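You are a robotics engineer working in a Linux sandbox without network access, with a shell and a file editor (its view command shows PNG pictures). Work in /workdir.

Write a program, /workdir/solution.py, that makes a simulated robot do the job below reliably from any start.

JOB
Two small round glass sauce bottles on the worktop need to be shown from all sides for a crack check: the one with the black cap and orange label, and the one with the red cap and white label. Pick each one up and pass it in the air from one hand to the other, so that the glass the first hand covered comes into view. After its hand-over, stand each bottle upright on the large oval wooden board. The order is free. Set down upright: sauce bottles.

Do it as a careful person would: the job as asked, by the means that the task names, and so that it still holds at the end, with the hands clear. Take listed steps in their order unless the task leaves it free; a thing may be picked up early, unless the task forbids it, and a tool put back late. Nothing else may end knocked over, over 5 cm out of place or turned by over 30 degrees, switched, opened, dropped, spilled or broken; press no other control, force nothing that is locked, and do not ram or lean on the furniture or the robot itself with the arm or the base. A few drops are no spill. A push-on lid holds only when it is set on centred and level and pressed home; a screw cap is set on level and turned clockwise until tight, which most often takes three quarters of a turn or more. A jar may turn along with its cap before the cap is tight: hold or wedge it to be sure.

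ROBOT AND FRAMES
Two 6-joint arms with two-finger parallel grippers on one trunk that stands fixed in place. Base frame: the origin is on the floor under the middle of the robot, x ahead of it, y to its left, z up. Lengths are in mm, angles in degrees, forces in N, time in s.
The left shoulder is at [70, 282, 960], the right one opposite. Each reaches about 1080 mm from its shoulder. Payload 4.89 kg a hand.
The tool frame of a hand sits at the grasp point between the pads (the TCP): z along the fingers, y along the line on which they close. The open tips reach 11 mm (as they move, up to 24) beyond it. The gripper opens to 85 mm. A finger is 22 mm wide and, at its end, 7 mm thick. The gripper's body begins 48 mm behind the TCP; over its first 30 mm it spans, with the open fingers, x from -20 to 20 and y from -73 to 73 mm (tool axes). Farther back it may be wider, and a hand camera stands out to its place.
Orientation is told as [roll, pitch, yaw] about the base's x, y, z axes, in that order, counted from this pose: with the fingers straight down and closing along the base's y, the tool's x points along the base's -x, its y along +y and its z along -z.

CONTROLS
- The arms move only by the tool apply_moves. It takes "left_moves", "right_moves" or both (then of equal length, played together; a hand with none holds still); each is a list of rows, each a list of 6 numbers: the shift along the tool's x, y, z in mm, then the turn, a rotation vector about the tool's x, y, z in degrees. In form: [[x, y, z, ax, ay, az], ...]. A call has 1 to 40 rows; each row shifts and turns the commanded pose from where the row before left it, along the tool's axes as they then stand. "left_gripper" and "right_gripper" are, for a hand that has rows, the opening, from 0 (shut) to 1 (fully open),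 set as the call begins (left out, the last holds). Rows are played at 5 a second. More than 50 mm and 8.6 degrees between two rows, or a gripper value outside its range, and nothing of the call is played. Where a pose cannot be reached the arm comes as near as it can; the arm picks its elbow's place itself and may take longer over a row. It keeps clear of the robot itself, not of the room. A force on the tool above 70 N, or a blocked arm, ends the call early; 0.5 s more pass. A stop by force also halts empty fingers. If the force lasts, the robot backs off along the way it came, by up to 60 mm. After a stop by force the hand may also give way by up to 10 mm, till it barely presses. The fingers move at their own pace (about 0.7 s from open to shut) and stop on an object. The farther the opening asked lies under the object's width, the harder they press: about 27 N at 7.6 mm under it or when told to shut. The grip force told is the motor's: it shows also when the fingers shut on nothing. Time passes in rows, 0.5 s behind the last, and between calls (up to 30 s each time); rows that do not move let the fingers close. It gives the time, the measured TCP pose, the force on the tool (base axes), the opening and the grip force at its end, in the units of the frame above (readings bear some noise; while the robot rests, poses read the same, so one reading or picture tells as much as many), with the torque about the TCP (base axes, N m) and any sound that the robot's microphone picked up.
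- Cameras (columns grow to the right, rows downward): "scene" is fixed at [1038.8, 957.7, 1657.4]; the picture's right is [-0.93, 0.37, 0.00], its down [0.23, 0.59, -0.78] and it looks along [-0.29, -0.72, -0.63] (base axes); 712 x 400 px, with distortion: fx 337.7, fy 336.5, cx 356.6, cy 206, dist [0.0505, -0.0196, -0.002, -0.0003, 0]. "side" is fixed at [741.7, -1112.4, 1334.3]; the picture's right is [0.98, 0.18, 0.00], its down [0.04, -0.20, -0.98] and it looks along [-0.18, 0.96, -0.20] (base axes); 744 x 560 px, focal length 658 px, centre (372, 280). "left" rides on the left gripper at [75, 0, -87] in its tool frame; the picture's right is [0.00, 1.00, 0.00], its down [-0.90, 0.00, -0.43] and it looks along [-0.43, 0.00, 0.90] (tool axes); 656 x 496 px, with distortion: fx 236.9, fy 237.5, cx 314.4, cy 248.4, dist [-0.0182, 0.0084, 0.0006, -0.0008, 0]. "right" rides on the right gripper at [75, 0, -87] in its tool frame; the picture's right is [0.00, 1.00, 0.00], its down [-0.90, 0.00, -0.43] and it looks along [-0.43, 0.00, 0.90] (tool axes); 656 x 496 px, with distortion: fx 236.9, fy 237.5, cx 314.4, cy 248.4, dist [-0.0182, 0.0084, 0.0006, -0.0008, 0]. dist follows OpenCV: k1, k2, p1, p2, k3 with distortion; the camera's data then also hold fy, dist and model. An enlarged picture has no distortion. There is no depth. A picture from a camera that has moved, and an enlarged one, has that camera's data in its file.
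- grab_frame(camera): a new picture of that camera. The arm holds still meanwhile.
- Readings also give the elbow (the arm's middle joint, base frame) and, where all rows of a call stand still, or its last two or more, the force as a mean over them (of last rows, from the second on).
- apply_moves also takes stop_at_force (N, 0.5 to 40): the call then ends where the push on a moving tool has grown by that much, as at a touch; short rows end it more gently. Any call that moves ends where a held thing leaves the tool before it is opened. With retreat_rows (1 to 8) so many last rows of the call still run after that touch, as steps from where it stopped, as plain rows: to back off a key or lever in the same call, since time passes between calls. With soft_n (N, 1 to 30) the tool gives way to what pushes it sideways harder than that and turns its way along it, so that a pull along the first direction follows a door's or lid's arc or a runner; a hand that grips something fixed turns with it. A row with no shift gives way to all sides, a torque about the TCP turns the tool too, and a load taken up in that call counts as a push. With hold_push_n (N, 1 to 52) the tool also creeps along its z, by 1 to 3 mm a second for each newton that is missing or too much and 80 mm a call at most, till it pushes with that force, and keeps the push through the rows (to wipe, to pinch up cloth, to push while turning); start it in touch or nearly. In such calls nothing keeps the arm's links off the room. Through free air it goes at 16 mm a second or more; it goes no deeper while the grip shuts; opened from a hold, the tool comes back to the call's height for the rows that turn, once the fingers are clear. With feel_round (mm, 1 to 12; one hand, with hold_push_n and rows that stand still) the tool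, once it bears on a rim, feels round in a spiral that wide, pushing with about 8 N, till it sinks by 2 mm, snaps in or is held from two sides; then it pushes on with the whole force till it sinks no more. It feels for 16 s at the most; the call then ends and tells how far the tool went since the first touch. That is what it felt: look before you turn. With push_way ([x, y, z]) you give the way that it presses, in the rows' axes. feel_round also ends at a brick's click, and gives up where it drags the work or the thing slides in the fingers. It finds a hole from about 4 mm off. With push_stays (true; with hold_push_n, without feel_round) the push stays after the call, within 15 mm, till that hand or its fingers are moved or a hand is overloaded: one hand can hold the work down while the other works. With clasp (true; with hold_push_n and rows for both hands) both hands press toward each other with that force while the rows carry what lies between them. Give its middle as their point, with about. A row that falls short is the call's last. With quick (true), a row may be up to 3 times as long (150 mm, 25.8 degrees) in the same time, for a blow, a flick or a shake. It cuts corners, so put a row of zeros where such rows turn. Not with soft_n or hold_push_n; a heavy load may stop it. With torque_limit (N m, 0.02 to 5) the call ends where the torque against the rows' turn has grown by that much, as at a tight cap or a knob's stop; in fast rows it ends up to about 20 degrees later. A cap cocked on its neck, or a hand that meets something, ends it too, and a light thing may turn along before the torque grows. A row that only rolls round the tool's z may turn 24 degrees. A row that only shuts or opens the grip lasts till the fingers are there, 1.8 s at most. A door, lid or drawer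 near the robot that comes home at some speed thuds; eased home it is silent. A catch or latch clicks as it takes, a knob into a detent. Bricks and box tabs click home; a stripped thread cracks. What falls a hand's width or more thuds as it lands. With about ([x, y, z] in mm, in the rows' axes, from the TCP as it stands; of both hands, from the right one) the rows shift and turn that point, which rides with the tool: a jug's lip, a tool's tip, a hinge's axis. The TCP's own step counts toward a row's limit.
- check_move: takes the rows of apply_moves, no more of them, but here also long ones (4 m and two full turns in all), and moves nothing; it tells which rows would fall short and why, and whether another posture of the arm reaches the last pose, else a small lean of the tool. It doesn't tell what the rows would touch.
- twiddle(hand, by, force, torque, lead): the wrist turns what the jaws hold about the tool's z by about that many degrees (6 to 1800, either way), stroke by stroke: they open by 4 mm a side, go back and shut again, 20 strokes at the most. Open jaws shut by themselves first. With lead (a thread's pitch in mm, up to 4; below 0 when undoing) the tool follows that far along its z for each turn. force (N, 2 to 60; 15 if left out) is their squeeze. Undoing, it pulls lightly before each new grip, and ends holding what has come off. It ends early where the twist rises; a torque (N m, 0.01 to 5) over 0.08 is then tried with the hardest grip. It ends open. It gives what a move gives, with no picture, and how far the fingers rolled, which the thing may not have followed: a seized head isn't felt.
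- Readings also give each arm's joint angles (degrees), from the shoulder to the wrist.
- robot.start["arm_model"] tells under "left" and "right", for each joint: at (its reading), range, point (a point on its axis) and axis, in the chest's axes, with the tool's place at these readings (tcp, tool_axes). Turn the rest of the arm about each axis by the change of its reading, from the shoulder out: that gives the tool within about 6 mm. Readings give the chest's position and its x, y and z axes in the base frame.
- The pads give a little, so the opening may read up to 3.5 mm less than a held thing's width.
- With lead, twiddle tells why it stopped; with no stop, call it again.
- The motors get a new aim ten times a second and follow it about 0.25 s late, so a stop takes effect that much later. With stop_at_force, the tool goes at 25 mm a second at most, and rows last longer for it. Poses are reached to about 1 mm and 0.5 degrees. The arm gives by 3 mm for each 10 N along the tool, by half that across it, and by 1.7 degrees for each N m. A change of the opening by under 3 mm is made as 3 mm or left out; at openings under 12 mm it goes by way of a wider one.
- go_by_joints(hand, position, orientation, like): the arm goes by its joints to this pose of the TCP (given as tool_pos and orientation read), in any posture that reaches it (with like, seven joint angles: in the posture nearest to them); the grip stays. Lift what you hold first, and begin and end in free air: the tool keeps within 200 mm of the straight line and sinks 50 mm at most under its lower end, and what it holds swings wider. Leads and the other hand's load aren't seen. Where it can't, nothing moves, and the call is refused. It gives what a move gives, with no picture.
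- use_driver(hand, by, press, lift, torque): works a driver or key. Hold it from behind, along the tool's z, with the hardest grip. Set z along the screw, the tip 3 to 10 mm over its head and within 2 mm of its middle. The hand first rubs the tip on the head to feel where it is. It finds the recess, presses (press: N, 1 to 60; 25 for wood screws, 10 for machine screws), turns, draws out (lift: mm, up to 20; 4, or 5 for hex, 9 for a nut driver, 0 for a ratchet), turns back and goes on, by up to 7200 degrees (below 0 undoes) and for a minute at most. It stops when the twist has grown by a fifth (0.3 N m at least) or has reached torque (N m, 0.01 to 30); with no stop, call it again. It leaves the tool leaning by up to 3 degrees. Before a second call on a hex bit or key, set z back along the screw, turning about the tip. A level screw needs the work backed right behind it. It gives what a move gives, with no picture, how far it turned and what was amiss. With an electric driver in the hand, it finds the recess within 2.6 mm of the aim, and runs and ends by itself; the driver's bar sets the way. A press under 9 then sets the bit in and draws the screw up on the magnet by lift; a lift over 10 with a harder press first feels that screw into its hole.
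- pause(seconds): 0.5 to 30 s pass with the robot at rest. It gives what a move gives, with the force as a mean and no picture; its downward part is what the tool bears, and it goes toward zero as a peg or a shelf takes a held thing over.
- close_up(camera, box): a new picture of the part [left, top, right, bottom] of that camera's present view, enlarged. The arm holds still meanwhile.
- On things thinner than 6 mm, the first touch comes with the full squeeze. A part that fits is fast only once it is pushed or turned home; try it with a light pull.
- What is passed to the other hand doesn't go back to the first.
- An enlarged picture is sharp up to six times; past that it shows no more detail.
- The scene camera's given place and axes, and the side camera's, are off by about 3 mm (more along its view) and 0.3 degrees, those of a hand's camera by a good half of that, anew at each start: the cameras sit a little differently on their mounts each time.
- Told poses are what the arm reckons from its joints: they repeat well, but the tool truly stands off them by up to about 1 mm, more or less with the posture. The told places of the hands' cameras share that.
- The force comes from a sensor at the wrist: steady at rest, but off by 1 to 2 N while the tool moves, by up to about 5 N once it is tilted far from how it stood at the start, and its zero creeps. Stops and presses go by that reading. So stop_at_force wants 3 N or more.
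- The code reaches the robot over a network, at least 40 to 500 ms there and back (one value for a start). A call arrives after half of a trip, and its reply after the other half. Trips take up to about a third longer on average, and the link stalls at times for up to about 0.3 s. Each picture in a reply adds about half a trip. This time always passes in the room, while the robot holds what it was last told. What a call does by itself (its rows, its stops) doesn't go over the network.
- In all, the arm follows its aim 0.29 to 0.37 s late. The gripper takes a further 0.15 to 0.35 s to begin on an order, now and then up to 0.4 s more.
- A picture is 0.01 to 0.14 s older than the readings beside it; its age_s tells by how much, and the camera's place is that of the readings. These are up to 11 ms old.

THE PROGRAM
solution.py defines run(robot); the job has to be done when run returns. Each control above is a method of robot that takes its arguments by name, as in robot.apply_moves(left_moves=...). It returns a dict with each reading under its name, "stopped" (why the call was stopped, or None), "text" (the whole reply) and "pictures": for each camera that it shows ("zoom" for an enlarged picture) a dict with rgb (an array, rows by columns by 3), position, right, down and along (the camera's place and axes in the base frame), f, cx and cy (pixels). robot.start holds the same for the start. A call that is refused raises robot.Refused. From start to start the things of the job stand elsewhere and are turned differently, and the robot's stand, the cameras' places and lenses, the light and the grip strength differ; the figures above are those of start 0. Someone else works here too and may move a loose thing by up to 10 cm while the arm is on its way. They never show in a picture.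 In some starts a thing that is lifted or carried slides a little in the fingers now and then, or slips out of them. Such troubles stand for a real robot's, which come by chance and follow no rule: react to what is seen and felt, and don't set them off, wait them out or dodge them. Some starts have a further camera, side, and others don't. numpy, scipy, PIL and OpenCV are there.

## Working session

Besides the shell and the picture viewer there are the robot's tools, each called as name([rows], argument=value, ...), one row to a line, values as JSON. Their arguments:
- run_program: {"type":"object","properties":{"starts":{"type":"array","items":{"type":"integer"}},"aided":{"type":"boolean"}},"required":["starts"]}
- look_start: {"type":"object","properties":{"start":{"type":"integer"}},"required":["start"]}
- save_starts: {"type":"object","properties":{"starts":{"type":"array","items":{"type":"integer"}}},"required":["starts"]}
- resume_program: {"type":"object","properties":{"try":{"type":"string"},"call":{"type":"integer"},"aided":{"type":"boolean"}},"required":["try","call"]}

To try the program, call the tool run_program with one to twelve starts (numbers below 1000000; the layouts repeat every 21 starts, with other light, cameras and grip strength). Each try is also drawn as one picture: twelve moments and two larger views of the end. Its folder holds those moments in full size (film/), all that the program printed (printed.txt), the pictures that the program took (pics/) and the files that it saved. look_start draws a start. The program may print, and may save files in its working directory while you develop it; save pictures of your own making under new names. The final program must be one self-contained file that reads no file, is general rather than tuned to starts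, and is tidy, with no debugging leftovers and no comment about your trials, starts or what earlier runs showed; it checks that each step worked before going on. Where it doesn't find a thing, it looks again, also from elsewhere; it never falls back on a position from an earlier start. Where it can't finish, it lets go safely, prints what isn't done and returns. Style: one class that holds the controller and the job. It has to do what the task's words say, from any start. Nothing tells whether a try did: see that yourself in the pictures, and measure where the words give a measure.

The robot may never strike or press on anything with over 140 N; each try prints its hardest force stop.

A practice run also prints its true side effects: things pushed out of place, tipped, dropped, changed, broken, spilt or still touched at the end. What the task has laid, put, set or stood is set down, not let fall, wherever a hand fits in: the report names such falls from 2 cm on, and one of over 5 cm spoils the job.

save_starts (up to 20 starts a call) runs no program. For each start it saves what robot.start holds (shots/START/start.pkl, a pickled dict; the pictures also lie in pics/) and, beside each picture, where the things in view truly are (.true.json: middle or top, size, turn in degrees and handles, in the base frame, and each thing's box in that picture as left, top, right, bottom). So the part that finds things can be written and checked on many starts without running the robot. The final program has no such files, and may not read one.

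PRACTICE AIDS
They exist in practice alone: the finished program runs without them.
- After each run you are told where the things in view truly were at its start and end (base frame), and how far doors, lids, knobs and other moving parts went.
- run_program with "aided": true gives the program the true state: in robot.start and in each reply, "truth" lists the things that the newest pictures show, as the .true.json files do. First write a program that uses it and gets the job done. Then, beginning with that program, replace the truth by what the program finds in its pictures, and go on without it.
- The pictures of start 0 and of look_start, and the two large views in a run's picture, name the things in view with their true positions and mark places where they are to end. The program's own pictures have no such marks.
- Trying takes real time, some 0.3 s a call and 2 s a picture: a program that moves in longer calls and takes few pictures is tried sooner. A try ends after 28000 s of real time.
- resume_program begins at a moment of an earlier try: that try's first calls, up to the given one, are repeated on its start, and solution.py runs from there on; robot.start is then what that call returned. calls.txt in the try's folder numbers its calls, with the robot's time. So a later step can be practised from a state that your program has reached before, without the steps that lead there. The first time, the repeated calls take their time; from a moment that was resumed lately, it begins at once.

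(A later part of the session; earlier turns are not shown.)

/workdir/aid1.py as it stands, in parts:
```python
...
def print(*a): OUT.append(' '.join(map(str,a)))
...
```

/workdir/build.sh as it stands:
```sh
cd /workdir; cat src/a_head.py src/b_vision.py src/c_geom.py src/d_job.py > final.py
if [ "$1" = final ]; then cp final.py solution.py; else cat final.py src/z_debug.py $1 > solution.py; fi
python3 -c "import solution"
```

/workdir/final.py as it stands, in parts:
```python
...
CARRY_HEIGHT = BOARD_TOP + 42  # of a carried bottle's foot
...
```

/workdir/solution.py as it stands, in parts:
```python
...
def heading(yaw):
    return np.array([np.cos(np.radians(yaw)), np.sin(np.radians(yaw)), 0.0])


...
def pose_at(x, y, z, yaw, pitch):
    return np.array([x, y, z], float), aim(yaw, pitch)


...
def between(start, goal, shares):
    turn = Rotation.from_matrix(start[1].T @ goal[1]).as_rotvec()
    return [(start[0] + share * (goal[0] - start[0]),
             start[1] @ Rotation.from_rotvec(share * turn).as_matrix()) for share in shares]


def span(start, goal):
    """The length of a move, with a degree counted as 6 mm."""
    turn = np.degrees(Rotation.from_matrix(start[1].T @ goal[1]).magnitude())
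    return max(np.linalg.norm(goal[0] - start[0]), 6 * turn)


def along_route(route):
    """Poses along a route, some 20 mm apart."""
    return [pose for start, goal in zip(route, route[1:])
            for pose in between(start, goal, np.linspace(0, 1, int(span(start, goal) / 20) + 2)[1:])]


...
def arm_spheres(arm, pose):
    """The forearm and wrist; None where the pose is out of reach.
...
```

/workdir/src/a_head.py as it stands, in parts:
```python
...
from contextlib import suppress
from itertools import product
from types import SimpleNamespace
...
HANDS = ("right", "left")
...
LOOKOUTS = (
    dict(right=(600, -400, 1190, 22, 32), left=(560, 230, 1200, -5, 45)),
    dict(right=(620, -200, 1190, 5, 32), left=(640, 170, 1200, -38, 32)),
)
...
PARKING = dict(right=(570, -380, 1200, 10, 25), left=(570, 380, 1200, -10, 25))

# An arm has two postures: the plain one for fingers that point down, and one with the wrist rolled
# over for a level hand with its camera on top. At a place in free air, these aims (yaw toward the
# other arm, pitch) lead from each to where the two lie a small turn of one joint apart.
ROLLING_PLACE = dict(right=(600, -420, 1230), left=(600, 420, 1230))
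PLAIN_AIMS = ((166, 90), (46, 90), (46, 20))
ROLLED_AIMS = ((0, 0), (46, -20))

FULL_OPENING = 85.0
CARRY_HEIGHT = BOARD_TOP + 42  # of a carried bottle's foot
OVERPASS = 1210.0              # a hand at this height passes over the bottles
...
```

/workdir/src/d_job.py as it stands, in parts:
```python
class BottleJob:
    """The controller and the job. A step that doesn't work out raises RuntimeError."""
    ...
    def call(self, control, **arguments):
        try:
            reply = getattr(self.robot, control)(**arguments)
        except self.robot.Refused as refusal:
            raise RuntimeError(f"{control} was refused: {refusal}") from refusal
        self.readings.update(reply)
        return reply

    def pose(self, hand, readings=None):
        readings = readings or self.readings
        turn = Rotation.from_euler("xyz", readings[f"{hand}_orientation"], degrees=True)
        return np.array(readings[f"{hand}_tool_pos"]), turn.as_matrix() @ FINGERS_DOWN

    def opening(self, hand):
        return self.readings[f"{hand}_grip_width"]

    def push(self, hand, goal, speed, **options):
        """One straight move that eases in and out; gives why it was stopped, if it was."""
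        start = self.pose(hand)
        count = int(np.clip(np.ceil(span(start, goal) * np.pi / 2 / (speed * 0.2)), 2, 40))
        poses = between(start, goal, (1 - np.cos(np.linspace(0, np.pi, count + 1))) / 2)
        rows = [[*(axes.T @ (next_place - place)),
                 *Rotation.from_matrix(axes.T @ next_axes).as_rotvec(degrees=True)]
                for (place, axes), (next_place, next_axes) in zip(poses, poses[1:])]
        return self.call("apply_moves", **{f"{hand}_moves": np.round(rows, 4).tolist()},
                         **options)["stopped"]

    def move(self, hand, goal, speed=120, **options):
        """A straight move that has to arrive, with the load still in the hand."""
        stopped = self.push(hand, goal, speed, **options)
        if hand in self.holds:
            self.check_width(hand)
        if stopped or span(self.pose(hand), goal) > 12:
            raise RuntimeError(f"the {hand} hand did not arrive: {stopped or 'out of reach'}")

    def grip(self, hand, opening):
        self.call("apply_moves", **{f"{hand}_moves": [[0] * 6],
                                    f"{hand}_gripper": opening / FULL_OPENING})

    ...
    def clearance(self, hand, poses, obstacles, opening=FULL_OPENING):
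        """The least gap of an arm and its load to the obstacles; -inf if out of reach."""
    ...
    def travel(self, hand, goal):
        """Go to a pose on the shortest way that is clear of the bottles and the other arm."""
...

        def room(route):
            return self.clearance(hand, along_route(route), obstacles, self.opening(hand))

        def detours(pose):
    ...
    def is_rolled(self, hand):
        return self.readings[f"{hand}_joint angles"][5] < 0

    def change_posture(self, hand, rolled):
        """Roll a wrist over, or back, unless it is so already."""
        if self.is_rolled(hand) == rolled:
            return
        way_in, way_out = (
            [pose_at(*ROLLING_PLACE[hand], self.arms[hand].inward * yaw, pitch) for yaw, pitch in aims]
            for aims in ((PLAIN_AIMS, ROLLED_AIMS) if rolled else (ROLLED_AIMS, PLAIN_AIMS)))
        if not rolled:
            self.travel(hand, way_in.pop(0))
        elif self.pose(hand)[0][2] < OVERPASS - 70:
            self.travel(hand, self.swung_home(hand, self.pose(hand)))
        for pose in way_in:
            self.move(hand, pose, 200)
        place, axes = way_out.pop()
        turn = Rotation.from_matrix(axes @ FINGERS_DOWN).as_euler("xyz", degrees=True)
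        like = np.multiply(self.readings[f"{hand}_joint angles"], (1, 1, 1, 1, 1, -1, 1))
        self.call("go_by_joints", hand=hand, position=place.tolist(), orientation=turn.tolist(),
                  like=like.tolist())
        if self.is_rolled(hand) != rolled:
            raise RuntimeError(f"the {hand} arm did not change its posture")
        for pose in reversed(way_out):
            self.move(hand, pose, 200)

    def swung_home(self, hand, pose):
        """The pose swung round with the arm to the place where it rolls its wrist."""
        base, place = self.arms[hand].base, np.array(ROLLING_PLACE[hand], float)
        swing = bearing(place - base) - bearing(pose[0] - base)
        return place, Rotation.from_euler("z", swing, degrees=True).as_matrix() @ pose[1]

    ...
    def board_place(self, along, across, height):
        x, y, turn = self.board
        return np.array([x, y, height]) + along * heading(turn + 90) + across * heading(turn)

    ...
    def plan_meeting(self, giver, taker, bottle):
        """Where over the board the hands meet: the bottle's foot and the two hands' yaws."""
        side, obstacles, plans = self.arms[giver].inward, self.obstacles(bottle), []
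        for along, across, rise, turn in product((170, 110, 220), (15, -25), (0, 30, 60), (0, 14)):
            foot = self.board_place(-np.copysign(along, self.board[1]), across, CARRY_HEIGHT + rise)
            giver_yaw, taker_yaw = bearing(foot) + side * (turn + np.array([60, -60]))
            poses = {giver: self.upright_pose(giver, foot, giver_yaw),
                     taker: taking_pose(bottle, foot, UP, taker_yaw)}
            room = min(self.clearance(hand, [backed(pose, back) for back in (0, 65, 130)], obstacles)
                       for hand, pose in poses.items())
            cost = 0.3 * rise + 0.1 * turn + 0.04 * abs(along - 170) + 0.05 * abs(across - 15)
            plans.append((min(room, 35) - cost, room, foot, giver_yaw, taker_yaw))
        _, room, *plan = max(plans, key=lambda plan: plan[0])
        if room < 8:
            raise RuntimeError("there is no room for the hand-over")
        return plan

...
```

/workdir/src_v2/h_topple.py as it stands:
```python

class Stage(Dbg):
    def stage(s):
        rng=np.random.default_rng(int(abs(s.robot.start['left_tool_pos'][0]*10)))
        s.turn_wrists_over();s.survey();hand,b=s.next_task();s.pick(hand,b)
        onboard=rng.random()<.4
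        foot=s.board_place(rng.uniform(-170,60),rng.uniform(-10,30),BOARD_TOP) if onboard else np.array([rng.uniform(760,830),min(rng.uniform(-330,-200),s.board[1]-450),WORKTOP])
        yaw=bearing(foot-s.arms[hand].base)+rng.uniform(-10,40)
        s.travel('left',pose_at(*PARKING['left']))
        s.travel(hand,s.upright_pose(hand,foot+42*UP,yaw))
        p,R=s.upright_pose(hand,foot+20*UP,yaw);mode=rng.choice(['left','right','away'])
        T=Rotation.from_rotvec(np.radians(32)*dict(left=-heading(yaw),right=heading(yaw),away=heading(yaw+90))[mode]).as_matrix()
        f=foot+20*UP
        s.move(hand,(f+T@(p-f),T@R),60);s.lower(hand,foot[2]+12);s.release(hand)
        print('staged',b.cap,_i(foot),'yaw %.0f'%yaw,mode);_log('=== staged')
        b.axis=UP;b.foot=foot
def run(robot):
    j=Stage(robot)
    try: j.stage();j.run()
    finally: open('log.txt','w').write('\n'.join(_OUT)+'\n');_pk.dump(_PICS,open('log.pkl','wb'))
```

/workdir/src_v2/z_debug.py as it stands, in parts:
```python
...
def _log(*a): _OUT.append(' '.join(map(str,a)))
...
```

run_program(starts=[3], aided=true)

```text
start 3: the program ran to its end; ended at 40 s after 181 calls; force stops 0; side effects: none; picture: runs/019_start3/film.png
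truly, at the start (base frame, mm): brown sauce bottle middle [942.0, -104.0, 995.0], turned -164.0 degrees; olive wood board middle [695.0, 233.0, 913.0], turned -6.0 degrees; chilli sauce bottle middle [1056.0, -66.0, 980.0], turned -170.0 degrees
truly, at the end (base frame, mm): brown sauce bottle middle [942.0, -104.0, 995.0], turned -164.0 degrees; olive wood board middle [695.0, 233.0, 913.0], turned -6.0 degrees; chilli sauce bottle middle [1056.0, -66.0, 980.0], turned -170.0 degrees
sing 45.864079904314245 242.02374 134.01220999999998
[-42.1, -12.6, 0.0, 113.3, 106.5, 19.9, 96.3] [-0.4, 70.2, -134.6]
right hand would fall short: row 4, 5, 6, 7, 8 (row 4: the arm can't take that pose from this posture; short by 0.0 mm and 7.0 degrees; another posture of the arm reaches the last pose) ['stopped', 'text', 'right hand would fall short', 'truth', 'pictures']
8 0  X X X X . . X X X X X
8 2  X X X X . . X X X X X
8 4  X X X X . . X X X X X
4 0  X X X X . . X X X X X
4 2  X X X X . . X X X X X
2 0  X X X . . . . . . . .
2 1  X X X X . . X . . . .
1 0  X X X . . . . . . . .
every row is in reach
[-41.9, -3.3, 0.0, 128.7, 120.0, -20.1, 84.0] [179.6, 70.0, 45.7]
right hand would fall short: row 4, 5, 6, 7, 8 (row 4: the arm can't take that pose from this posture; short by 0.0 mm and 7.0 degrees; another posture of the arm reaches the last pose) ['stopped', 'text', 'right hand would fall short', 'truth', 'pictures']
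8 0  X X X X . . X X X X X
8 2  X X X X . . X X X X X
8 4  X X X X . . X X X X X
4 0  X X X X . . X X X X X
4 2  X X X X . . X X X X X
2 0  X X X . . . . X X X X
2 1  X X X . . . X X X X X
1 0  X X X X . . X X X X X
```

```bash
cd /workdir && python3 - <<'E'
p='src/a_head.py';s=open(p).read()
a=s.index('# An arm has two');b=s.index('FULL_OPENING')
s=s[:a]+'''# An arm has two postures: the plain one for fingers that point down, and one with the wrist rolled
# over for a level hand with its camera on top. At a place in free air, these aims (yaw toward the
# other arm, pitch) lead from each up to the aim where two wrist axes line up and the postures meet.
ROLLING_PLACE = dict(right=(600, -420, 1230), left=(600, 420, 1230))
PLAIN_AIMS = ((166, 90), (46, 90), (46, 20))
ROLLED_AIMS = ((0, 0), (46, -20))

'''+s[b:]
open(p,'w').write(s)

p='src/d_job.py';s=open(p).read()
a=s.index('    def push(');b=s.index('    def move(')
s=s[:a]+'''    def moves_to(self, hand, goal, speed):
        """The rows of a straight move that eases in and out."""
        start = self.pose(hand)
        count = int(np.clip(np.ceil(span(start, goal) * np.pi / 2 / (speed * 0.2)), 2, 40))
        poses = between(start, goal, (1 - np.cos(np.linspace(0, np.pi, count + 1))) / 2)
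        rows = [[*(axes.T @ (next_place - place)),
                 *Rotation.from_matrix(axes.T @ next_axes).as_rotvec(degrees=True)]
                for (place, axes), (next_place, next_axes) in zip(poses, poses[1:])]
        return {f"{hand}_moves": np.round(rows, 4).tolist()}

    def push(self, hand, goal, speed, **options):
        """A straight move; gives why it was stopped, if it was."""
        return self.call("apply_moves", **self.moves_to(hand, goal, speed), **options)["stopped"]

'''+s[b:]
a=s.index('    def change_posture');b=s.index('    def swung_home')
s=s[:a]+'''    def change_posture(self, hand, rolled):
        """Roll a wrist over, or back, unless it is so already."""
        def aimed(yaw, pitch):
            return pose_at(*ROLLING_PLACE[hand], self.arms[hand].inward * yaw, pitch)

        def in_reach(pose):
            reply = self.call("check_move", **self.moves_to(hand, pose, 200))
            return f"{hand} hand would fall short" not in reply

        if self.is_rolled(hand) == rolled:
            return
        way_in, way_out = (PLAIN_AIMS, ROLLED_AIMS) if rolled else (ROLLED_AIMS, PLAIN_AIMS)
        if self.pose(hand)[0][2] < OVERPASS - 70 or not rolled:
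            self.travel(hand, self.swung_home(hand, self.pose(hand)))
        for each in way_in:
            self.move(hand, aimed(*each), 200)
        yaw, pitch = way_out[-1]  # the way has to hit the meeting of the postures within a degree
        hits = [each for each in yaw + np.arange(-3, 3.1, 0.5) if in_reach(aimed(each, pitch))]
        print(hand, rolled, hits)
        self.move(hand, aimed(np.median(hits or yaw), pitch), 200)
        if self.is_rolled(hand) != rolled:
            raise RuntimeError(f"the {hand} arm did not change its posture")
        for each in way_out[-2::-1]:
            self.move(hand, aimed(*each), 200)

'''+s[b:]
open(p,'w').write(s)
E
sh build.sh final; cat >> solution.py <<'E'

def run(robot):
    J=BottleJob(robot)
    for i in range(3):
      for r in (True,False):
        for h in HANDS:
            try:
                J.change_posture(h,r)
                if r: J.travel(h,pose_at(*LOOKOUTS[i%2][h]));J.travel(h,pose_at(*PARKING[h]))
            except RuntimeError as e: print(e,J.readings[h+'_joint angles'])
E
```

```text
(no output)
```

run_program(starts=[3,4], aided=true)

```text
start 3: the program ran to its end; ended at 276 s after 234 calls; force stops 0; side effects: none; picture: runs/020_start3/film.png
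truly, at the start (base frame, mm): brown sauce bottle middle [942.0, -104.0, 995.0], turned -164.0 degrees; olive wood board middle [695.0, 233.0, 913.0], turned -6.0 degrees; chilli sauce bottle middle [1056.0, -66.0, 980.0], turned -170.0 degrees
truly, at the end (base frame, mm): brown sauce bottle middle [942.0, -104.0, 995.0], turned -164.0 degrees; olive wood board middle [695.0, 233.0, 913.0], turned -6.0 degrees; chilli sauce bottle middle [1056.0, -66.0, 980.0], turned -170.0 degrees
right True [np.float64(44.5), np.float64(45.0), np.float64(45.5), np.float64(46.0), np.float64(46.5)]
left True [np.float64(44.5), np.float64(45.0), np.float64(45.5), np.float64(46.0), np.float64(46.5), np.float64(47.0)]
right False [np.float64(45.0), np.float64(45.5), np.float64(46.0), np.float64(46.5)]
left False [np.float64(45.5), np.float64(46.0), np.float64(46.5)]
right True [np.float64(44.0), np.float64(44.5), np.float64(45.0), np.float64(45.5), np.float64(46.0), np.float64(46.5)]
left True [np.float64(44.5), np.float64(45.0), np.float64(45.5), np.float64(46.0), np.float64(46.5), np.float64(47.0)]
right False [np.float64(45.0), np.float64(45.5), np.float64(46.0), np.float64(46.5), np.float64(47.0)]
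left False [np.float64(45.0), np.float64(45.5), np.float64(46.0), np.float64(46.5)]
right True [np.float64(45.0), np.float64(45.5)]
left True [np.float64(45.0), np.float64(45.5), np.float64(46.0), np.float64(46.5)]
right False [np.float64(45.5), np.float64(46.0), np.float64(46.5)]
left False [np.float64(45.0), np.float64(45.5), np.float64(46.0), np.float64(46.5)]

start 4: the program ran to its end; ended at 291 s after 234 calls; force stops 0; side effects: none; picture: runs/020_start4/film.png
truly, at the start (base frame, mm): brown sauce bottle middle [966.0, -395.0, 995.0], turned 140.0 degrees; olive wood board middle [748.0, -18.0, 913.0], turned -2.0 degrees; chilli sauce bottle middle [1018.0, -151.0, 980.0], turned 97.0 degrees
truly, at the end (base frame, mm): brown sauce bottle middle [966.0, -395.0, 995.0], turned 140.0 degrees; olive wood board middle [748.0, -18.0, 913.0], turned -2.0 degrees; chilli sauce bottle middle [1018.0, -151.0, 980.0], turned 97.0 degrees
right True [np.float64(45.0), np.float64(45.5), np.float64(46.0), np.float64(46.5)]
left True [np.float64(44.5), np.float64(45.0), np.float64(45.5), np.float64(46.0), np.float64(46.5)]
right False [np.float64(45.5), np.float64(46.0)]
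left False [np.float64(46.0), np.float64(46.5)]
right True [np.float64(44.5), np.float64(45.0), np.float64(45.5), np.float64(46.0), np.float64(46.5), np.float64(47.0)]
left True [np.float64(44.5), np.float64(45.0), np.float64(45.5), np.float64(46.0), np.float64(46.5), np.float64(47.0)]
right False [np.float64(45.0), np.float64(45.5), np.float64(46.0), np.float64(46.5)]
left False [np.float64(45.0), np.float64(45.5), np.float64(46.0), np.float64(46.5)]
right True [np.float64(45.5), np.float64(46.0), np.float64(46.5)]
left True [np.float64(45.5), np.float64(46.0), np.float64(46.5)]
right False [np.float64(45.5), np.float64(46.0), np.float64(46.5)]
left False [np.float64(45.0), np.float64(45.5), np.float64(46.0), np.float64(46.5)]
```

```bash
cd /workdir && python3 - <<'E'
p='src/d_job.py';s=open(p).read()
a=s.index('    def change_posture');b=s.index('    def swung_home')
s=s[:a]+'''    def change_posture(self, hand, rolled):
        """Roll a wrist over, or back, unless it is so already."""
        if self.is_rolled(hand) == rolled:
            return
        way_in, way_out = (PLAIN_AIMS, ROLLED_AIMS) if rolled else (ROLLED_AIMS, PLAIN_AIMS)
        if self.pose(hand)[0][2] < OVERPASS - 70 or not rolled:
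            self.travel(hand, self.swung_home(hand, self.pose(hand)))
        for yaw, pitch in way_in:
            self.move(hand, self.rolling_pose(hand, yaw, pitch), 200)
        if not any(self.cross_over(hand, *way_out[-1]) for _ in range(4)):
            raise RuntimeError(f"the {hand} arm did not change its posture")
        for yaw, pitch in way_out[-2::-1]:
            self.move(hand, self.rolling_pose(hand, yaw, pitch), 200)

    def rolling_pose(self, hand, yaw, pitch):
        return pose_at(*ROLLING_PLACE[hand], self.arms[hand].inward * yaw, pitch)

    def cross_over(self, hand, yaw, pitch):
        """Try to pitch through where the postures meet; only a way that hits it is in reach."""
        start, was_rolled = self.pose(hand), self.is_rolled(hand)
        goals = [self.rolling_pose(hand, yaw + off, pitch) for off in np.arange(-3, 3.1, 0.5)]
        goals = [goal for goal in goals if f"{hand} hand would fall short"
                 not in self.call("check_move", **self.moves_to(hand, goal, 200))] or goals
        goal = goals[len(goals) // 2]
        self.push(hand, goal, 200)
        if span(self.pose(hand), goal) < 12 and self.is_rolled(hand) != was_rolled:
            return True
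        self.move(hand, start, 200)
        return False

'''+s[b:]
open(p,'w').write(s)
E
sh build.sh final; cat >> solution.py <<'E'

class T(BottleJob):
    k=0
    def cross_over(s,hand,yaw,pitch):
        s.k+=1
        if s.k%2:
            start=s.pose(hand);off=[3,-3,2,-2,1.5,-1.5,5,1][(s.k//2)%8]
            s.push(hand,s.rolling_pose(hand,yaw+off,pitch),200);print('miss',off,s.readings[hand+'_joint angles'][4:])
            try: s.move(hand,start,200)
            except RuntimeError as e: print(e)
            print('  back',s.readings[hand+'_joint angles'][4:]);return False
        r=super().cross_over(hand,yaw,pitch);print(r,s.readings[hand+'_joint angles'][4:])
        if not r: s.k-=1
        return r
def run(robot):
    J=T(robot)
    for i in range(3):
      for r in (True,False):
        for h in HANDS:
            try:
                J.change_posture(h,r)
                if r: J.travel(h,pose_at(*PARKING[h]))
            except RuntimeError as e: print(e,J.readings[h+'_joint angles'])
E
```

```text
(no output)
```

run_program(starts=[5], aided=true)

```text
start 5: the program ran to its end; ended at 350 s after 252 calls; force stops 0; side effects: none; picture: runs/021_start5/film.png
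truly, at the start (base frame, mm): brown sauce bottle middle [899.0, -374.0, 995.0], turned 42.0 degrees; olive wood board middle [744.0, 141.0, 913.0], turned -1.0 degrees; chilli sauce bottle middle [972.0, -198.0, 980.0], turned 62.0 degrees
truly, at the end (base frame, mm): brown sauce bottle middle [899.0, -374.0, 995.0], turned 42.0 degrees; olive wood board middle [744.0, 141.0, 913.0], turned -1.0 degrees; chilli sauce bottle middle [972.0, -198.0, 980.0], turned 62.0 degrees; dish brush middle [730.0, 720.0, 920.0], turned -90.0 degrees
miss 3 [53.0, 1.7, 42.6]
  back [106.4, 20.2, 96.2]
True [120.2, -20.2, 84.2]
miss -3 [155.1, 1.9, 123.5]
  back [107.2, 20.6, 96.7]
True [120.1, -20.0, 84.4]
miss 2 [136.3, -1.4, 107.0]
  back [120.2, -20.5, 83.9]
True [105.7, 19.9, 95.7]
miss -2 [90.8, -1.5, 72.7]
  back [120.9, -20.2, 84.4]
True [107.4, 19.8, 96.8]
miss 1.5 [89.6, 1.3, 72.9]
  back [107.1, 20.2, 96.8]
True [121.2, -20.1, 85.1]
miss -1.5 [128.9, 1.5, 103.5]
  back [105.9, 20.7, 95.7]
True [119.2, -19.9, 83.7]
miss 5 [175.8, -2.7, 138.0]
  back [119.8, -20.5, 83.5]
True [105.4, 20.0, 95.2]
miss 1 [127.8, -0.7, 101.4]
  back [118.7, -20.1, 83.2]
True [106.7, 19.8, 96.6]
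miss 3 [55.6, 1.9, 45.2]
  back [105.1, 20.2, 95.1]
True [119.6, -19.8, 84.0]
miss -3 [147.5, 2.0, 117.9]
  back [105.3, 20.3, 95.0]
True [117.4, -19.7, 82.6]
miss 2 [140.3, -1.6, 110.5]
  back [119.3, -20.3, 83.9]
True [106.9, 20.1, 96.6]
miss -2 [94.1, -1.3, 75.2]
  back [121.1, -20.0, 84.8]
True [107.1, 20.2, 96.6]
```

```bash
cd /workdir && python3 - <<'E'
p='src/d_job.py';s=open(p).read()
s=s.replace('''        for along, across, rise, turn in product((170, 110, 220), (15, -25), (0, 30, 60), (0, 14)):
            foot = self.board_place(-np.copysign(along, self.board[1]), across, CARRY_HEIGHT + rise)
''','''        for along, across, rise, turn in product((170, 110, 220, 0, -110, -200), (15, -25),
                                                 (0, 30, 60), (0, 14)):
            foot = self.board_place(-side * along, across, CARRY_HEIGHT + rise)
''')
open(p,'w').write(s)
E
sh build.sh src/h_topple.py
```

```text
(no output)
```

run_program(starts=[1,3,4,6], aided=true)

```text
start 1: the program ran to its end; ended at 382 s after 235 calls; force stops 0; side effects: none; picture: runs/022_start1/film.png
truly, at the start (base frame, mm): brown sauce bottle middle [832.0, -121.0, 995.0], turned -125.0 degrees; olive wood board middle [704.0, 261.0, 913.0], turned 2.0 degrees; chilli sauce bottle middle [1024.0, -73.0, 980.0], turned -92.0 degrees
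truly, at the end (base frame, mm): brown sauce bottle middle [755.0, 180.0, 1021.0], turned 124.0 degrees; olive wood board middle [704.0, 261.0, 913.0], turned 2.0 degrees; chilli sauce bottle middle [755.0, 331.0, 1006.0], turned 0.0 degrees
staged black [729,256,926] yaw 40 right
The chilli sauce bottle was handed over and stands on the board.
The brown sauce bottle was handed over and stands on the board.

start 3: the program ran to its end; ended at 407 s after 239 calls; force stops 0; side effects: none; picture: runs/022_start3/film.png
truly, at the start (base frame, mm): brown sauce bottle middle [942.0, -104.0, 995.0], turned -164.0 degrees; olive wood board middle [695.0, 233.0, 913.0], turned -6.0 degrees; chilli sauce bottle middle [1056.0, -66.0, 980.0], turned -170.0 degrees
truly, at the end (base frame, mm): brown sauce bottle middle [738.0, 149.0, 1021.0], turned -65.0 degrees; olive wood board middle [695.0, 233.0, 913.0], turned -6.0 degrees; chilli sauce bottle middle [756.0, 298.0, 1006.0], turned -79.0 degrees
staged black [731,270,926] yaw 71 left
The chilli sauce bottle was handed over and stands on the board.
The brown sauce bottle was handed over and stands on the board.

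start 4: the program ran to its end; ended at 115 s after 75 calls; force stops 0; side effects: brown sauce bottle tipped; brown sauce bottle is still touched; picture: runs/022_start4/film.png
truly, at the start (base frame, mm): brown sauce bottle middle [966.0, -395.0, 995.0], turned 140.0 degrees; olive wood board middle [748.0, -18.0, 913.0], turned -2.0 degrees; chilli sauce bottle middle [1018.0, -151.0, 980.0], turned 97.0 degrees
truly, at the end (base frame, mm): brown sauce bottle middle [747.0, -264.0, 993.0], turned -163.0 degrees; olive wood board middle [748.0, -18.0, 913.0], turned -2.0 degrees; chilli sauce bottle middle [1018.0, -151.0, 980.0], turned 97.0 degrees; malt drink jar middle [1105.0, -305.0, 984.0], turned -105.0 degrees; ribbed sugar glass middle [1085.0, -435.0, 936.0], turned 180.0 degrees; condiment tray middle [1100.0, -435.0, 906.0], turned 180.0 degrees; sweetener bottle middle [1142.0, -375.0, 969.0], turned -110.0 degrees; yeast box middle [1055.0, -22.0, 942.0], turned -150.0 degrees; baking soda box middle [1075.0, -555.0, 941.0], turned -110.0 degrees; wide glass middle [975.0, -655.0, 938.0], turned 180.0 degrees
staged black [757,-161,926] yaw 55 right
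Looking again, as the right hand has no clear way.
Looking again, as the right hand has no clear way.
Looking again, as the right hand has no clear way.
Looking again, as the right hand has no clear way.
Looking again, as the right hand has no clear way.
Looking again, as the right hand has no clear way.
Looking again, as the right hand has no clear way.
Looking again, as the right hand has no clear way.
Looking again, as the right hand has no clear way.
Looking again, as the right hand has no clear way.
Looking again, as the right hand has no clear way.
Looking again, as the right hand has no clear way.
Not done: the chilli sauce bottle was neither handed over nor stood on the board.
Not done: the brown sauce bottle was neither handed over nor stood on the board.

start 6: the program crashed; ended at 98 s after 74 calls; force stops 0; side effects: chilli sauce bottle is still touched; picture: runs/022_start6/film.png
truly, at the start (base frame, mm): brown sauce bottle middle [1067.0, -201.0, 995.0], turned -148.0 degrees; olive wood board middle [800.0, 180.0, 913.0], turned -177.0 degrees; chilli sauce bottle middle [991.0, -201.0, 980.0], turned 85.0 degrees
truly, at the end (base frame, mm): brown sauce bottle middle [1067.0, -201.0, 995.0], turned -148.0 degrees; olive wood board middle [800.0, 180.0, 913.0], turned -177.0 degrees; chilli sauce bottle middle [841.0, 75.0, 1037.0], turned 132.0 degrees; pesto jar middle [1045.0, 50.0, 944.0], turned -120.0 degrees; wooden tray middle [1055.0, 60.0, 927.0], turned 180.0 degrees; dripping tub middle [1075.0, 135.0, 962.0], turned -110.0 degrees; yeast box middle [1055.0, -22.0, 942.0], turned -150.0 degrees; spoon crock middle [1215.0, -15.0, 985.0], turned 180.0 degrees; skimmer middle [1211.0, -110.0, 1053.0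], turned -101.0 degrees; serving spoon middle [1223.0, -61.0, 1050.0], turned -94.0 degrees; sauce spoon middle [1226.0, 6.0, 1020.0], turned -72.0 degrees; utensil crock middle [1215.0, -155.0, 985.0], turned 180.0 degrees
Traceback (most recent call last):
  File "solution.py", line 1073, in run
    try: j.stage();j.run()
         ~~~~~~~^^
  File "solution.py", line 1068, in stage
    s.move(hand,(f+T@(p-f),T@R),60);s.lower(hand,foot[2]+12);s.release(hand)
    ~~~~~~^^^^^^^^^^^^^^^^^^^^^^^^^
  File "solution.py", line 500, in move
    raise RuntimeError(f"the {hand} hand did not arrive: {stopped or 'out of reach'}")
RuntimeError: the right hand did not arrive: out of reach
```

```bash
cd /workdir && grep -v "^    " runs/022_start4/log.txt | tail -22 | head -12| cut -c1-260
```

```text
66 89.8 pick/stage: br[961,-397,930]t0 ol[748,-18,900]t0 ch[1018,-151,900]t0 | R[956,-397,1021] w45.5 f30 F[0,-1,-2] | L[536,-9,1199] w85.1 f0 F[0,0,0] 
68 92.3 pick/stage: br[941,-397,967]t0 ol[748,-18,900]t0 ch[1018,-151,900]t0 | R[936,-398,1058] w45.5 f31 F[-0,0,-2] | L[536,-9,1199] w85.1 f0 F[0,0,0] 
69 94.7 pick/stage: br[822,-401,967]t0 ol[748,-18,900]t0 ch[1018,-151,900]t0 | R[817,-401,1058] w45.2 f30 F[1,-0,-1] | L[536,-9,1199] w85.1 f0 F[0,0,0] 
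70 98.4 travel/stage: br[822,-400,967]t0 ol[748,-18,900]t0 ch[1018,-151,900]t0 | R[817,-401,1059] w45.2 f30 F[1,-0,-2] | L[570,380,1200] w85.1 f0 F[-0,0,0] 
71 103.6 travel/stage: br[758,-159,968]t0 ol[748,-18,900]t0 ch[1018,-151,900]t0 | R[755,-163,1059] w45.2 f30 F[0,0,-2] | L[570,380,1200] w85.1 f0 F[-0,0,0] 
72 109.6 stage: br[799,-186,931]t32 ol[748,-18,900]t0 ch[1018,-151,900]t0 | R[794,-190,1023] w45.2 f30 F[0,0,-1] | L[569,380,1200] w85.1 f0 F[-0,1,0] 
73 111.2 lower/stage: br[799,-187,924]t32 ol[748,-18,900]t0 ch[1018,-151,900]t0 | R[795,-190,1015] w45.2 f30 F[0,-0,-2] | L[569,380,1200] w85.1 f0 F[-0,1,0] ['stopped in row 5 (right hand): the force on the tool changed by as much as was asked; the commanded p
74 112.8 grip/release/stage: br[809,-202,916]t44 ol[748,-18,900]t0 ch[1018,-151,900]t0 | R[794,-190,1015] w84.8 f0 F[1,-0,0] | L[569,380,1200] w85.1 f0 F[-0,1,0] 
75 115.2 release/stage: br[747,-264,993]t60 ol[748,-18,900]t0 ch[1018,-151,900]t0 | R[733,-293,1029] w84.8 f0 F[0,-0,0] | L[570,380,1200] w85.1 f0 F[-0,1,0] 
=== staged
!!! RuntimeError: the right hand has no clear way
!!! RuntimeError: the right hand has no clear way
```

View /workdir/runs/022_start4/film.png

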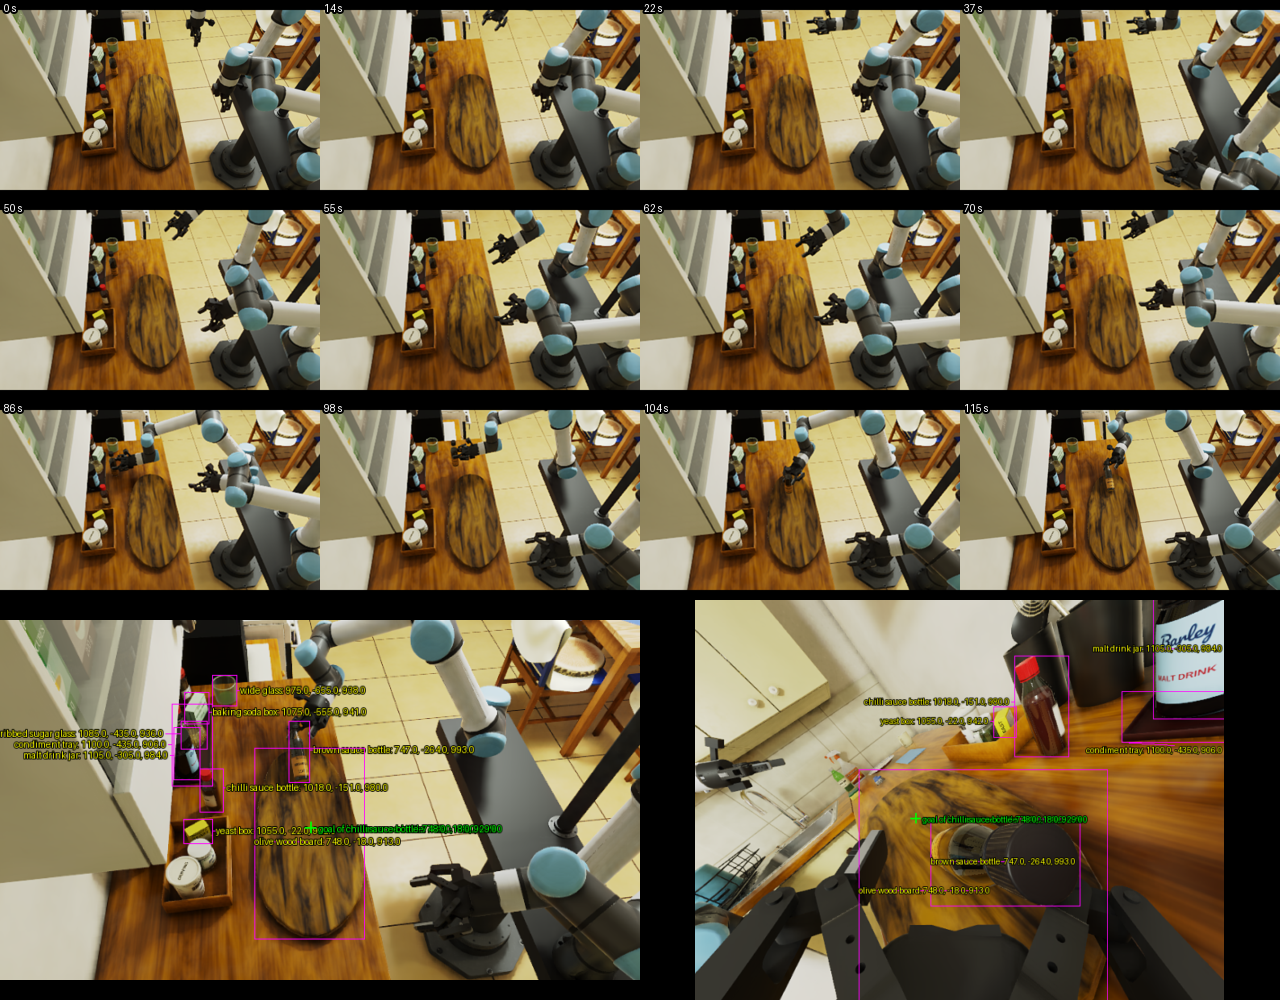

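```bash
cd /workdir && python3 - <<'E'
p='src/d_job.py';s=open(p).read()
s=s.replace('''        def room(route):
            return self.clearance(hand, along_route(route), obstacles, self.opening(hand))
''','''        def room(route):  # counted from where the way has left the start and any cramped posture
            poses = dropwhile(lambda pose: arm_spheres(self.arms[hand], pose) is None,
                              [route[0], *along_route(route)])
            return self.clearance(hand, list(poses)[1:], obstacles, self.opening(hand))
''')
open(p,'w').write(s)
p='src/a_head.py';s=open(p).read()
s=s.replace("from itertools import product","from itertools import dropwhile, product")
open(p,'w').write(s)
E
cat > src/h_mis.py <<'E'

class Stage(Dbg):
    done=()
    def once(s,k):
        if s.mode==k and k not in s.done: s.done+=(k,);_log('=== staged',k);return True
    def off(s,d):
        a=s.rng.uniform(0,360);print('staged',s.mode,'%.0f'%a,d);return d*heading(a)
    def approach(s,hand,b):
        if s.once('early'): b.foot=b.foot+s.off(95)
        super().approach(hand,b)
    def hand_over(s,g,t,b):
        if s.once('board'): s.board=s.board+s.off(100)*[.5,1,0]
        if s.once('drop'): print('staged drop');s.grip(g,FULL_OPENING);s.grip(g,0)
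        super().hand_over(g,t,b)
    def stand_on_board(s,h,b):
        if s.once('drop2'): print('staged drop2');s.grip(h,60);s.grip(h,0)
        super().stand_on_board(h,b)
    def is_done(s,b):
        if b.stood and b.foot is not None and s.once('repick'): print('staged repick');b.stood=False
        return super().is_done(b)
def run(robot):
    j=Stage(robot);seed=int(abs(robot.start['left_tool_pos'][0]*10));j.rng=np.random.default_rng(seed);j.mode=MODE
    try: j.run()
    finally: open('log.txt','w').write('\n'.join(_OUT)+'\n');_pk.dump(_PICS,open('log.pkl','wb'))
E
sh build.sh src/h_mis.py; echo "MODE='early'" >> solution.py
```

```text
(no output)
```

run_program(starts=[8,9,10], aided=true)

```text
start 8: the program ran to its end; ended at 212 s after 146 calls; force stops 0; side effects: none; picture: runs/023_start8/film.png
truly, at the start (base frame, mm): brown sauce bottle middle [1022.0, -77.0, 995.0], turned 170.0 degrees; olive wood board middle [760.0, 306.0, 913.0], turned -173.0 degrees; chilli sauce bottle middle [953.0, -159.0, 980.0], turned -57.0 degrees
truly, at the end (base frame, mm): brown sauce bottle middle [755.0, 211.0, 1021.0], turned -106.0 degrees; olive wood board middle [760.0, 306.0, 913.0], turned -173.0 degrees; chilli sauce bottle middle [796.0, 377.0, 1006.0], turned 43.0 degrees
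staged early 55 95
The chilli sauce bottle was handed over and stands on the board.
The brown sauce bottle was handed over and stands on the board.

start 9: the program ran to its end; ended at 249 s after 146 calls; force stops 0; side effects: none; picture: runs/023_start9/film.png
truly, at the start (base frame, mm): brown sauce bottle middle [903.0, -176.0, 995.0], turned -79.0 degrees; olive wood board middle [750.0, 230.0, 913.0], turned -177.0 degrees; chilli sauce bottle middle [971.0, -88.0, 980.0], turned -144.0 degrees
truly, at the end (base frame, mm): brown sauce bottle middle [795.0, 300.0, 1021.0], turned 16.0 degrees; olive wood board middle [750.0, 230.0, 913.0], turned -177.0 degrees; chilli sauce bottle middle [740.0, 138.0, 1006.0], turned -66.0 degrees
staged early 216 95
The chilli sauce bottle was handed over and stands on the board.
The brown sauce bottle was handed over and stands on the board.

start 10: the program ran to its end; ended at 217 s after 146 calls; force stops 0; side effects: none; picture: runs/023_start10/film.png
truly, at the start (base frame, mm): brown sauce bottle middle [887.0, -156.0, 995.0], turned -125.0 degrees; olive wood board middle [750.0, 230.0, 913.0], turned -177.0 degrees; chilli sauce bottle middle [1011.0, -67.0, 980.0], turned -24.0 degrees
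truly, at the end (base frame, mm): brown sauce bottle middle [794.0, 301.0, 1021.0], turned -39.0 degrees; olive wood board middle [750.0, 230.0, 913.0], turned -177.0 degrees; chilli sauce bottle middle [741.0, 138.0, 1006.0], turned 50.0 degrees
staged early 214 95
The chilli sauce bottle was handed over and stands on the board.
The brown sauce bottle was handed over and stands on the board.
```

```bash
cd /workdir && sh build.sh src/h_mis.py; cat >> solution.py <<'E'
_run=run
def run(robot):
    global MODE
    MODE=['board','drop','drop2','repick'][int(abs(robot.start['left_tool_pos'][1]*10))%4];print(MODE);_run(robot)
E
```

```text
(no output)
```

run_program(starts=[11,12,13,14,15,16,17,18], aided=true)

```text
start 11: the program ran to its end; ended at 261 s after 174 calls; force stops 0; side effects: none; picture: runs/024_start11/film.png
truly, at the start (base frame, mm): brown sauce bottle middle [932.0, -252.0, 995.0], turned -29.0 degrees; olive wood board middle [750.0, 230.0, 913.0], turned -177.0 degrees; chilli sauce bottle middle [965.0, -147.0, 980.0], turned -81.0 degrees
truly, at the end (base frame, mm): brown sauce bottle middle [792.0, 298.0, 1021.0], turned 70.0 degrees; olive wood board middle [750.0, 230.0, 913.0], turned -177.0 degrees; chilli sauce bottle middle [739.0, 137.0, 1006.0], turned 0.0 degrees
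repick
staged repick
The chilli sauce bottle was handed over and stands on the board.
The brown sauce bottle was handed over and stands on the board.

start 12: the program ran to its end; ended at 249 s after 143 calls; force stops 0; side effects: none; picture: runs/024_start12/film.png
truly, at the start (base frame, mm): brown sauce bottle middle [987.0, -41.0, 995.0], turned 46.0 degrees; olive wood board middle [714.0, 303.0, 913.0], turned 177.0 degrees; chilli sauce bottle middle [930.0, -175.0, 980.0], turned 36.0 degrees
truly, at the end (base frame, mm): brown sauce bottle middle [698.0, 216.0, 1021.0], turned 126.0 degrees; olive wood board middle [714.0, 303.0, 913.0], turned 177.0 degrees; chilli sauce bottle middle [765.0, 374.0, 1006.0], turned 133.0 degrees
drop2
staged drop2
The chilli sauce bottle was handed over and stands on the board.
The brown sauce bottle was handed over and stands on the board.

start 13: the program ran to its end; ended at 218 s after 143 calls; force stops 0; side effects: none; picture: runs/024_start13/film.png
truly, at the start (base frame, mm): brown sauce bottle middle [882.0, -114.0, 995.0], turned -77.0 degrees; olive wood board middle [750.0, 280.0, 913.0], turned -177.0 degrees; chilli sauce bottle middle [961.0, -97.0, 980.0], turned -91.0 degrees
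truly, at the end (base frame, mm): brown sauce bottle middle [794.0, 349.0, 1021.0], turned 23.0 degrees; olive wood board middle [750.0, 280.0, 913.0], turned -177.0 degrees; chilli sauce bottle middle [741.0, 186.0, 1006.0], turned -10.0 degrees
drop2
staged drop2
The chilli sauce bottle was handed over and stands on the board.
The brown sauce bottle was handed over and stands on the board.

start 14: the program ran to its end; ended at 238 s after 143 calls; force stops 0; side effects: none; picture: runs/024_start14/film.png
truly, at the start (base frame, mm): brown sauce bottle middle [870.0, -194.0, 995.0], turned 29.0 degrees; olive wood board middle [750.0, 230.0, 913.0], turned -177.0 degrees; chilli sauce bottle middle [998.0, -107.0, 980.0], turned -114.0 degrees
truly, at the end (base frame, mm): brown sauce bottle middle [790.0, 297.0, 1021.0], turned 119.0 degrees; olive wood board middle [750.0, 230.0, 913.0], turned -177.0 degrees; chilli sauce bottle middle [738.0, 135.0, 1006.0], turned -34.0 degrees
drop2
staged drop2
The chilli sauce bottle was handed over and stands on the board.
The brown sauce bottle was handed over and stands on the board.

start 15: the program ran to its end; ended at 261 s after 174 calls; force stops 0; side effects: none; picture: runs/024_start15/film.png
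truly, at the start (base frame, mm): brown sauce bottle middle [892.0, -271.0, 995.0], turned -138.0 degrees; olive wood board middle [741.0, 221.0, 913.0], turned 2.0 degrees; chilli sauce bottle middle [984.0, -162.0, 980.0], turned 113.0 degrees
truly, at the end (base frame, mm): brown sauce bottle middle [797.0, 291.0, 1021.0], turned -39.0 degrees; olive wood board middle [741.0, 221.0, 913.0], turned 2.0 degrees; chilli sauce bottle middle [737.0, 129.0, 1006.0], turned -165.0 degrees; dish brush middle [730.0, 720.0, 920.0], turned -90.0 degrees
repick
staged repick
The chilli sauce bottle was handed over and stands on the board.
The brown sauce bottle was handed over and stands on the board.

start 16: the program ran to its end; ended at 211 s after 143 calls; force stops 0; side effects: none; picture: runs/024_start16/film.png
truly, at the start (base frame, mm): brown sauce bottle middle [986.0, -171.0, 995.0], turned -43.0 degrees; olive wood board middle [707.0, 228.0, 913.0], turned -179.0 degrees; chilli sauce bottle middle [909.0, -308.0, 980.0], turned 74.0 degrees
truly, at the end (base frame, mm): brown sauce bottle middle [695.0, 137.0, 1021.0], turned 38.0 degrees; olive wood board middle [707.0, 228.0, 913.0], turned -179.0 degrees; chilli sauce bottle middle [755.0, 297.0, 1006.0], turned 173.0 degrees; dish brush middle [730.0, 720.0, 920.0], turned -90.0 degrees
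drop2
staged drop2
The chilli sauce bottle was handed over and stands on the board.
The brown sauce bottle was handed over and stands on the board.

start 17: the program ran to its end; ended at 241 s after 145 calls; force stops 0; side effects: none; picture: runs/024_start17/film.png
truly, at the start (base frame, mm): brown sauce bottle middle [852.0, -253.0, 995.0], turned 59.0 degrees; olive wood board middle [719.0, 151.0, 913.0], turned 176.0 degrees; chilli sauce bottle middle [989.0, -178.0, 980.0], turned -102.0 degrees
truly, at the end (base frame, mm): brown sauce bottle middle [771.0, 218.0, 1021.0], turned 151.0 degrees; olive wood board middle [719.0, 151.0, 913.0], turned 176.0 degrees; chilli sauce bottle middle [702.0, 62.0, 1006.0], turned -26.0 degrees; dish brush middle [730.0, 720.0, 920.0], turned -90.0 degrees
board
staged board 358 100
The chilli sauce bottle was handed over and stands on the board.
The brown sauce bottle was handed over and stands on the board.

start 18: the program ran to its end; ended at 383 s after 235 calls; force stops 0; side effects: none; picture: runs/024_start18/film.png
truly, at the start (base frame, mm): brown sauce bottle middle [961.0, -167.0, 995.0], turned 103.0 degrees; olive wood board middle [750.0, 180.0, 913.0], turned -177.0 degrees; chilli sauce bottle middle [935.0, -239.0, 980.0], turned 161.0 degrees
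truly, at the end (base frame, mm): brown sauce bottle middle [735.0, 88.0, 1021.0], turned -178.0 degrees; olive wood board middle [748.0, 184.0, 913.0], turned -178.0 degrees; chilli sauce bottle middle [790.0, 251.0, 1006.0], turned -90.0 degrees; dish brush middle [730.0, 720.0, 920.0], turned -90.0 degrees
drop
staged drop
Looking again, as the right hand does not hold the chilli sauce bottle by its body.
The chilli sauce bottle was handed over and stands on the board.
The brown sauce bottle was handed over and stands on the board.
```

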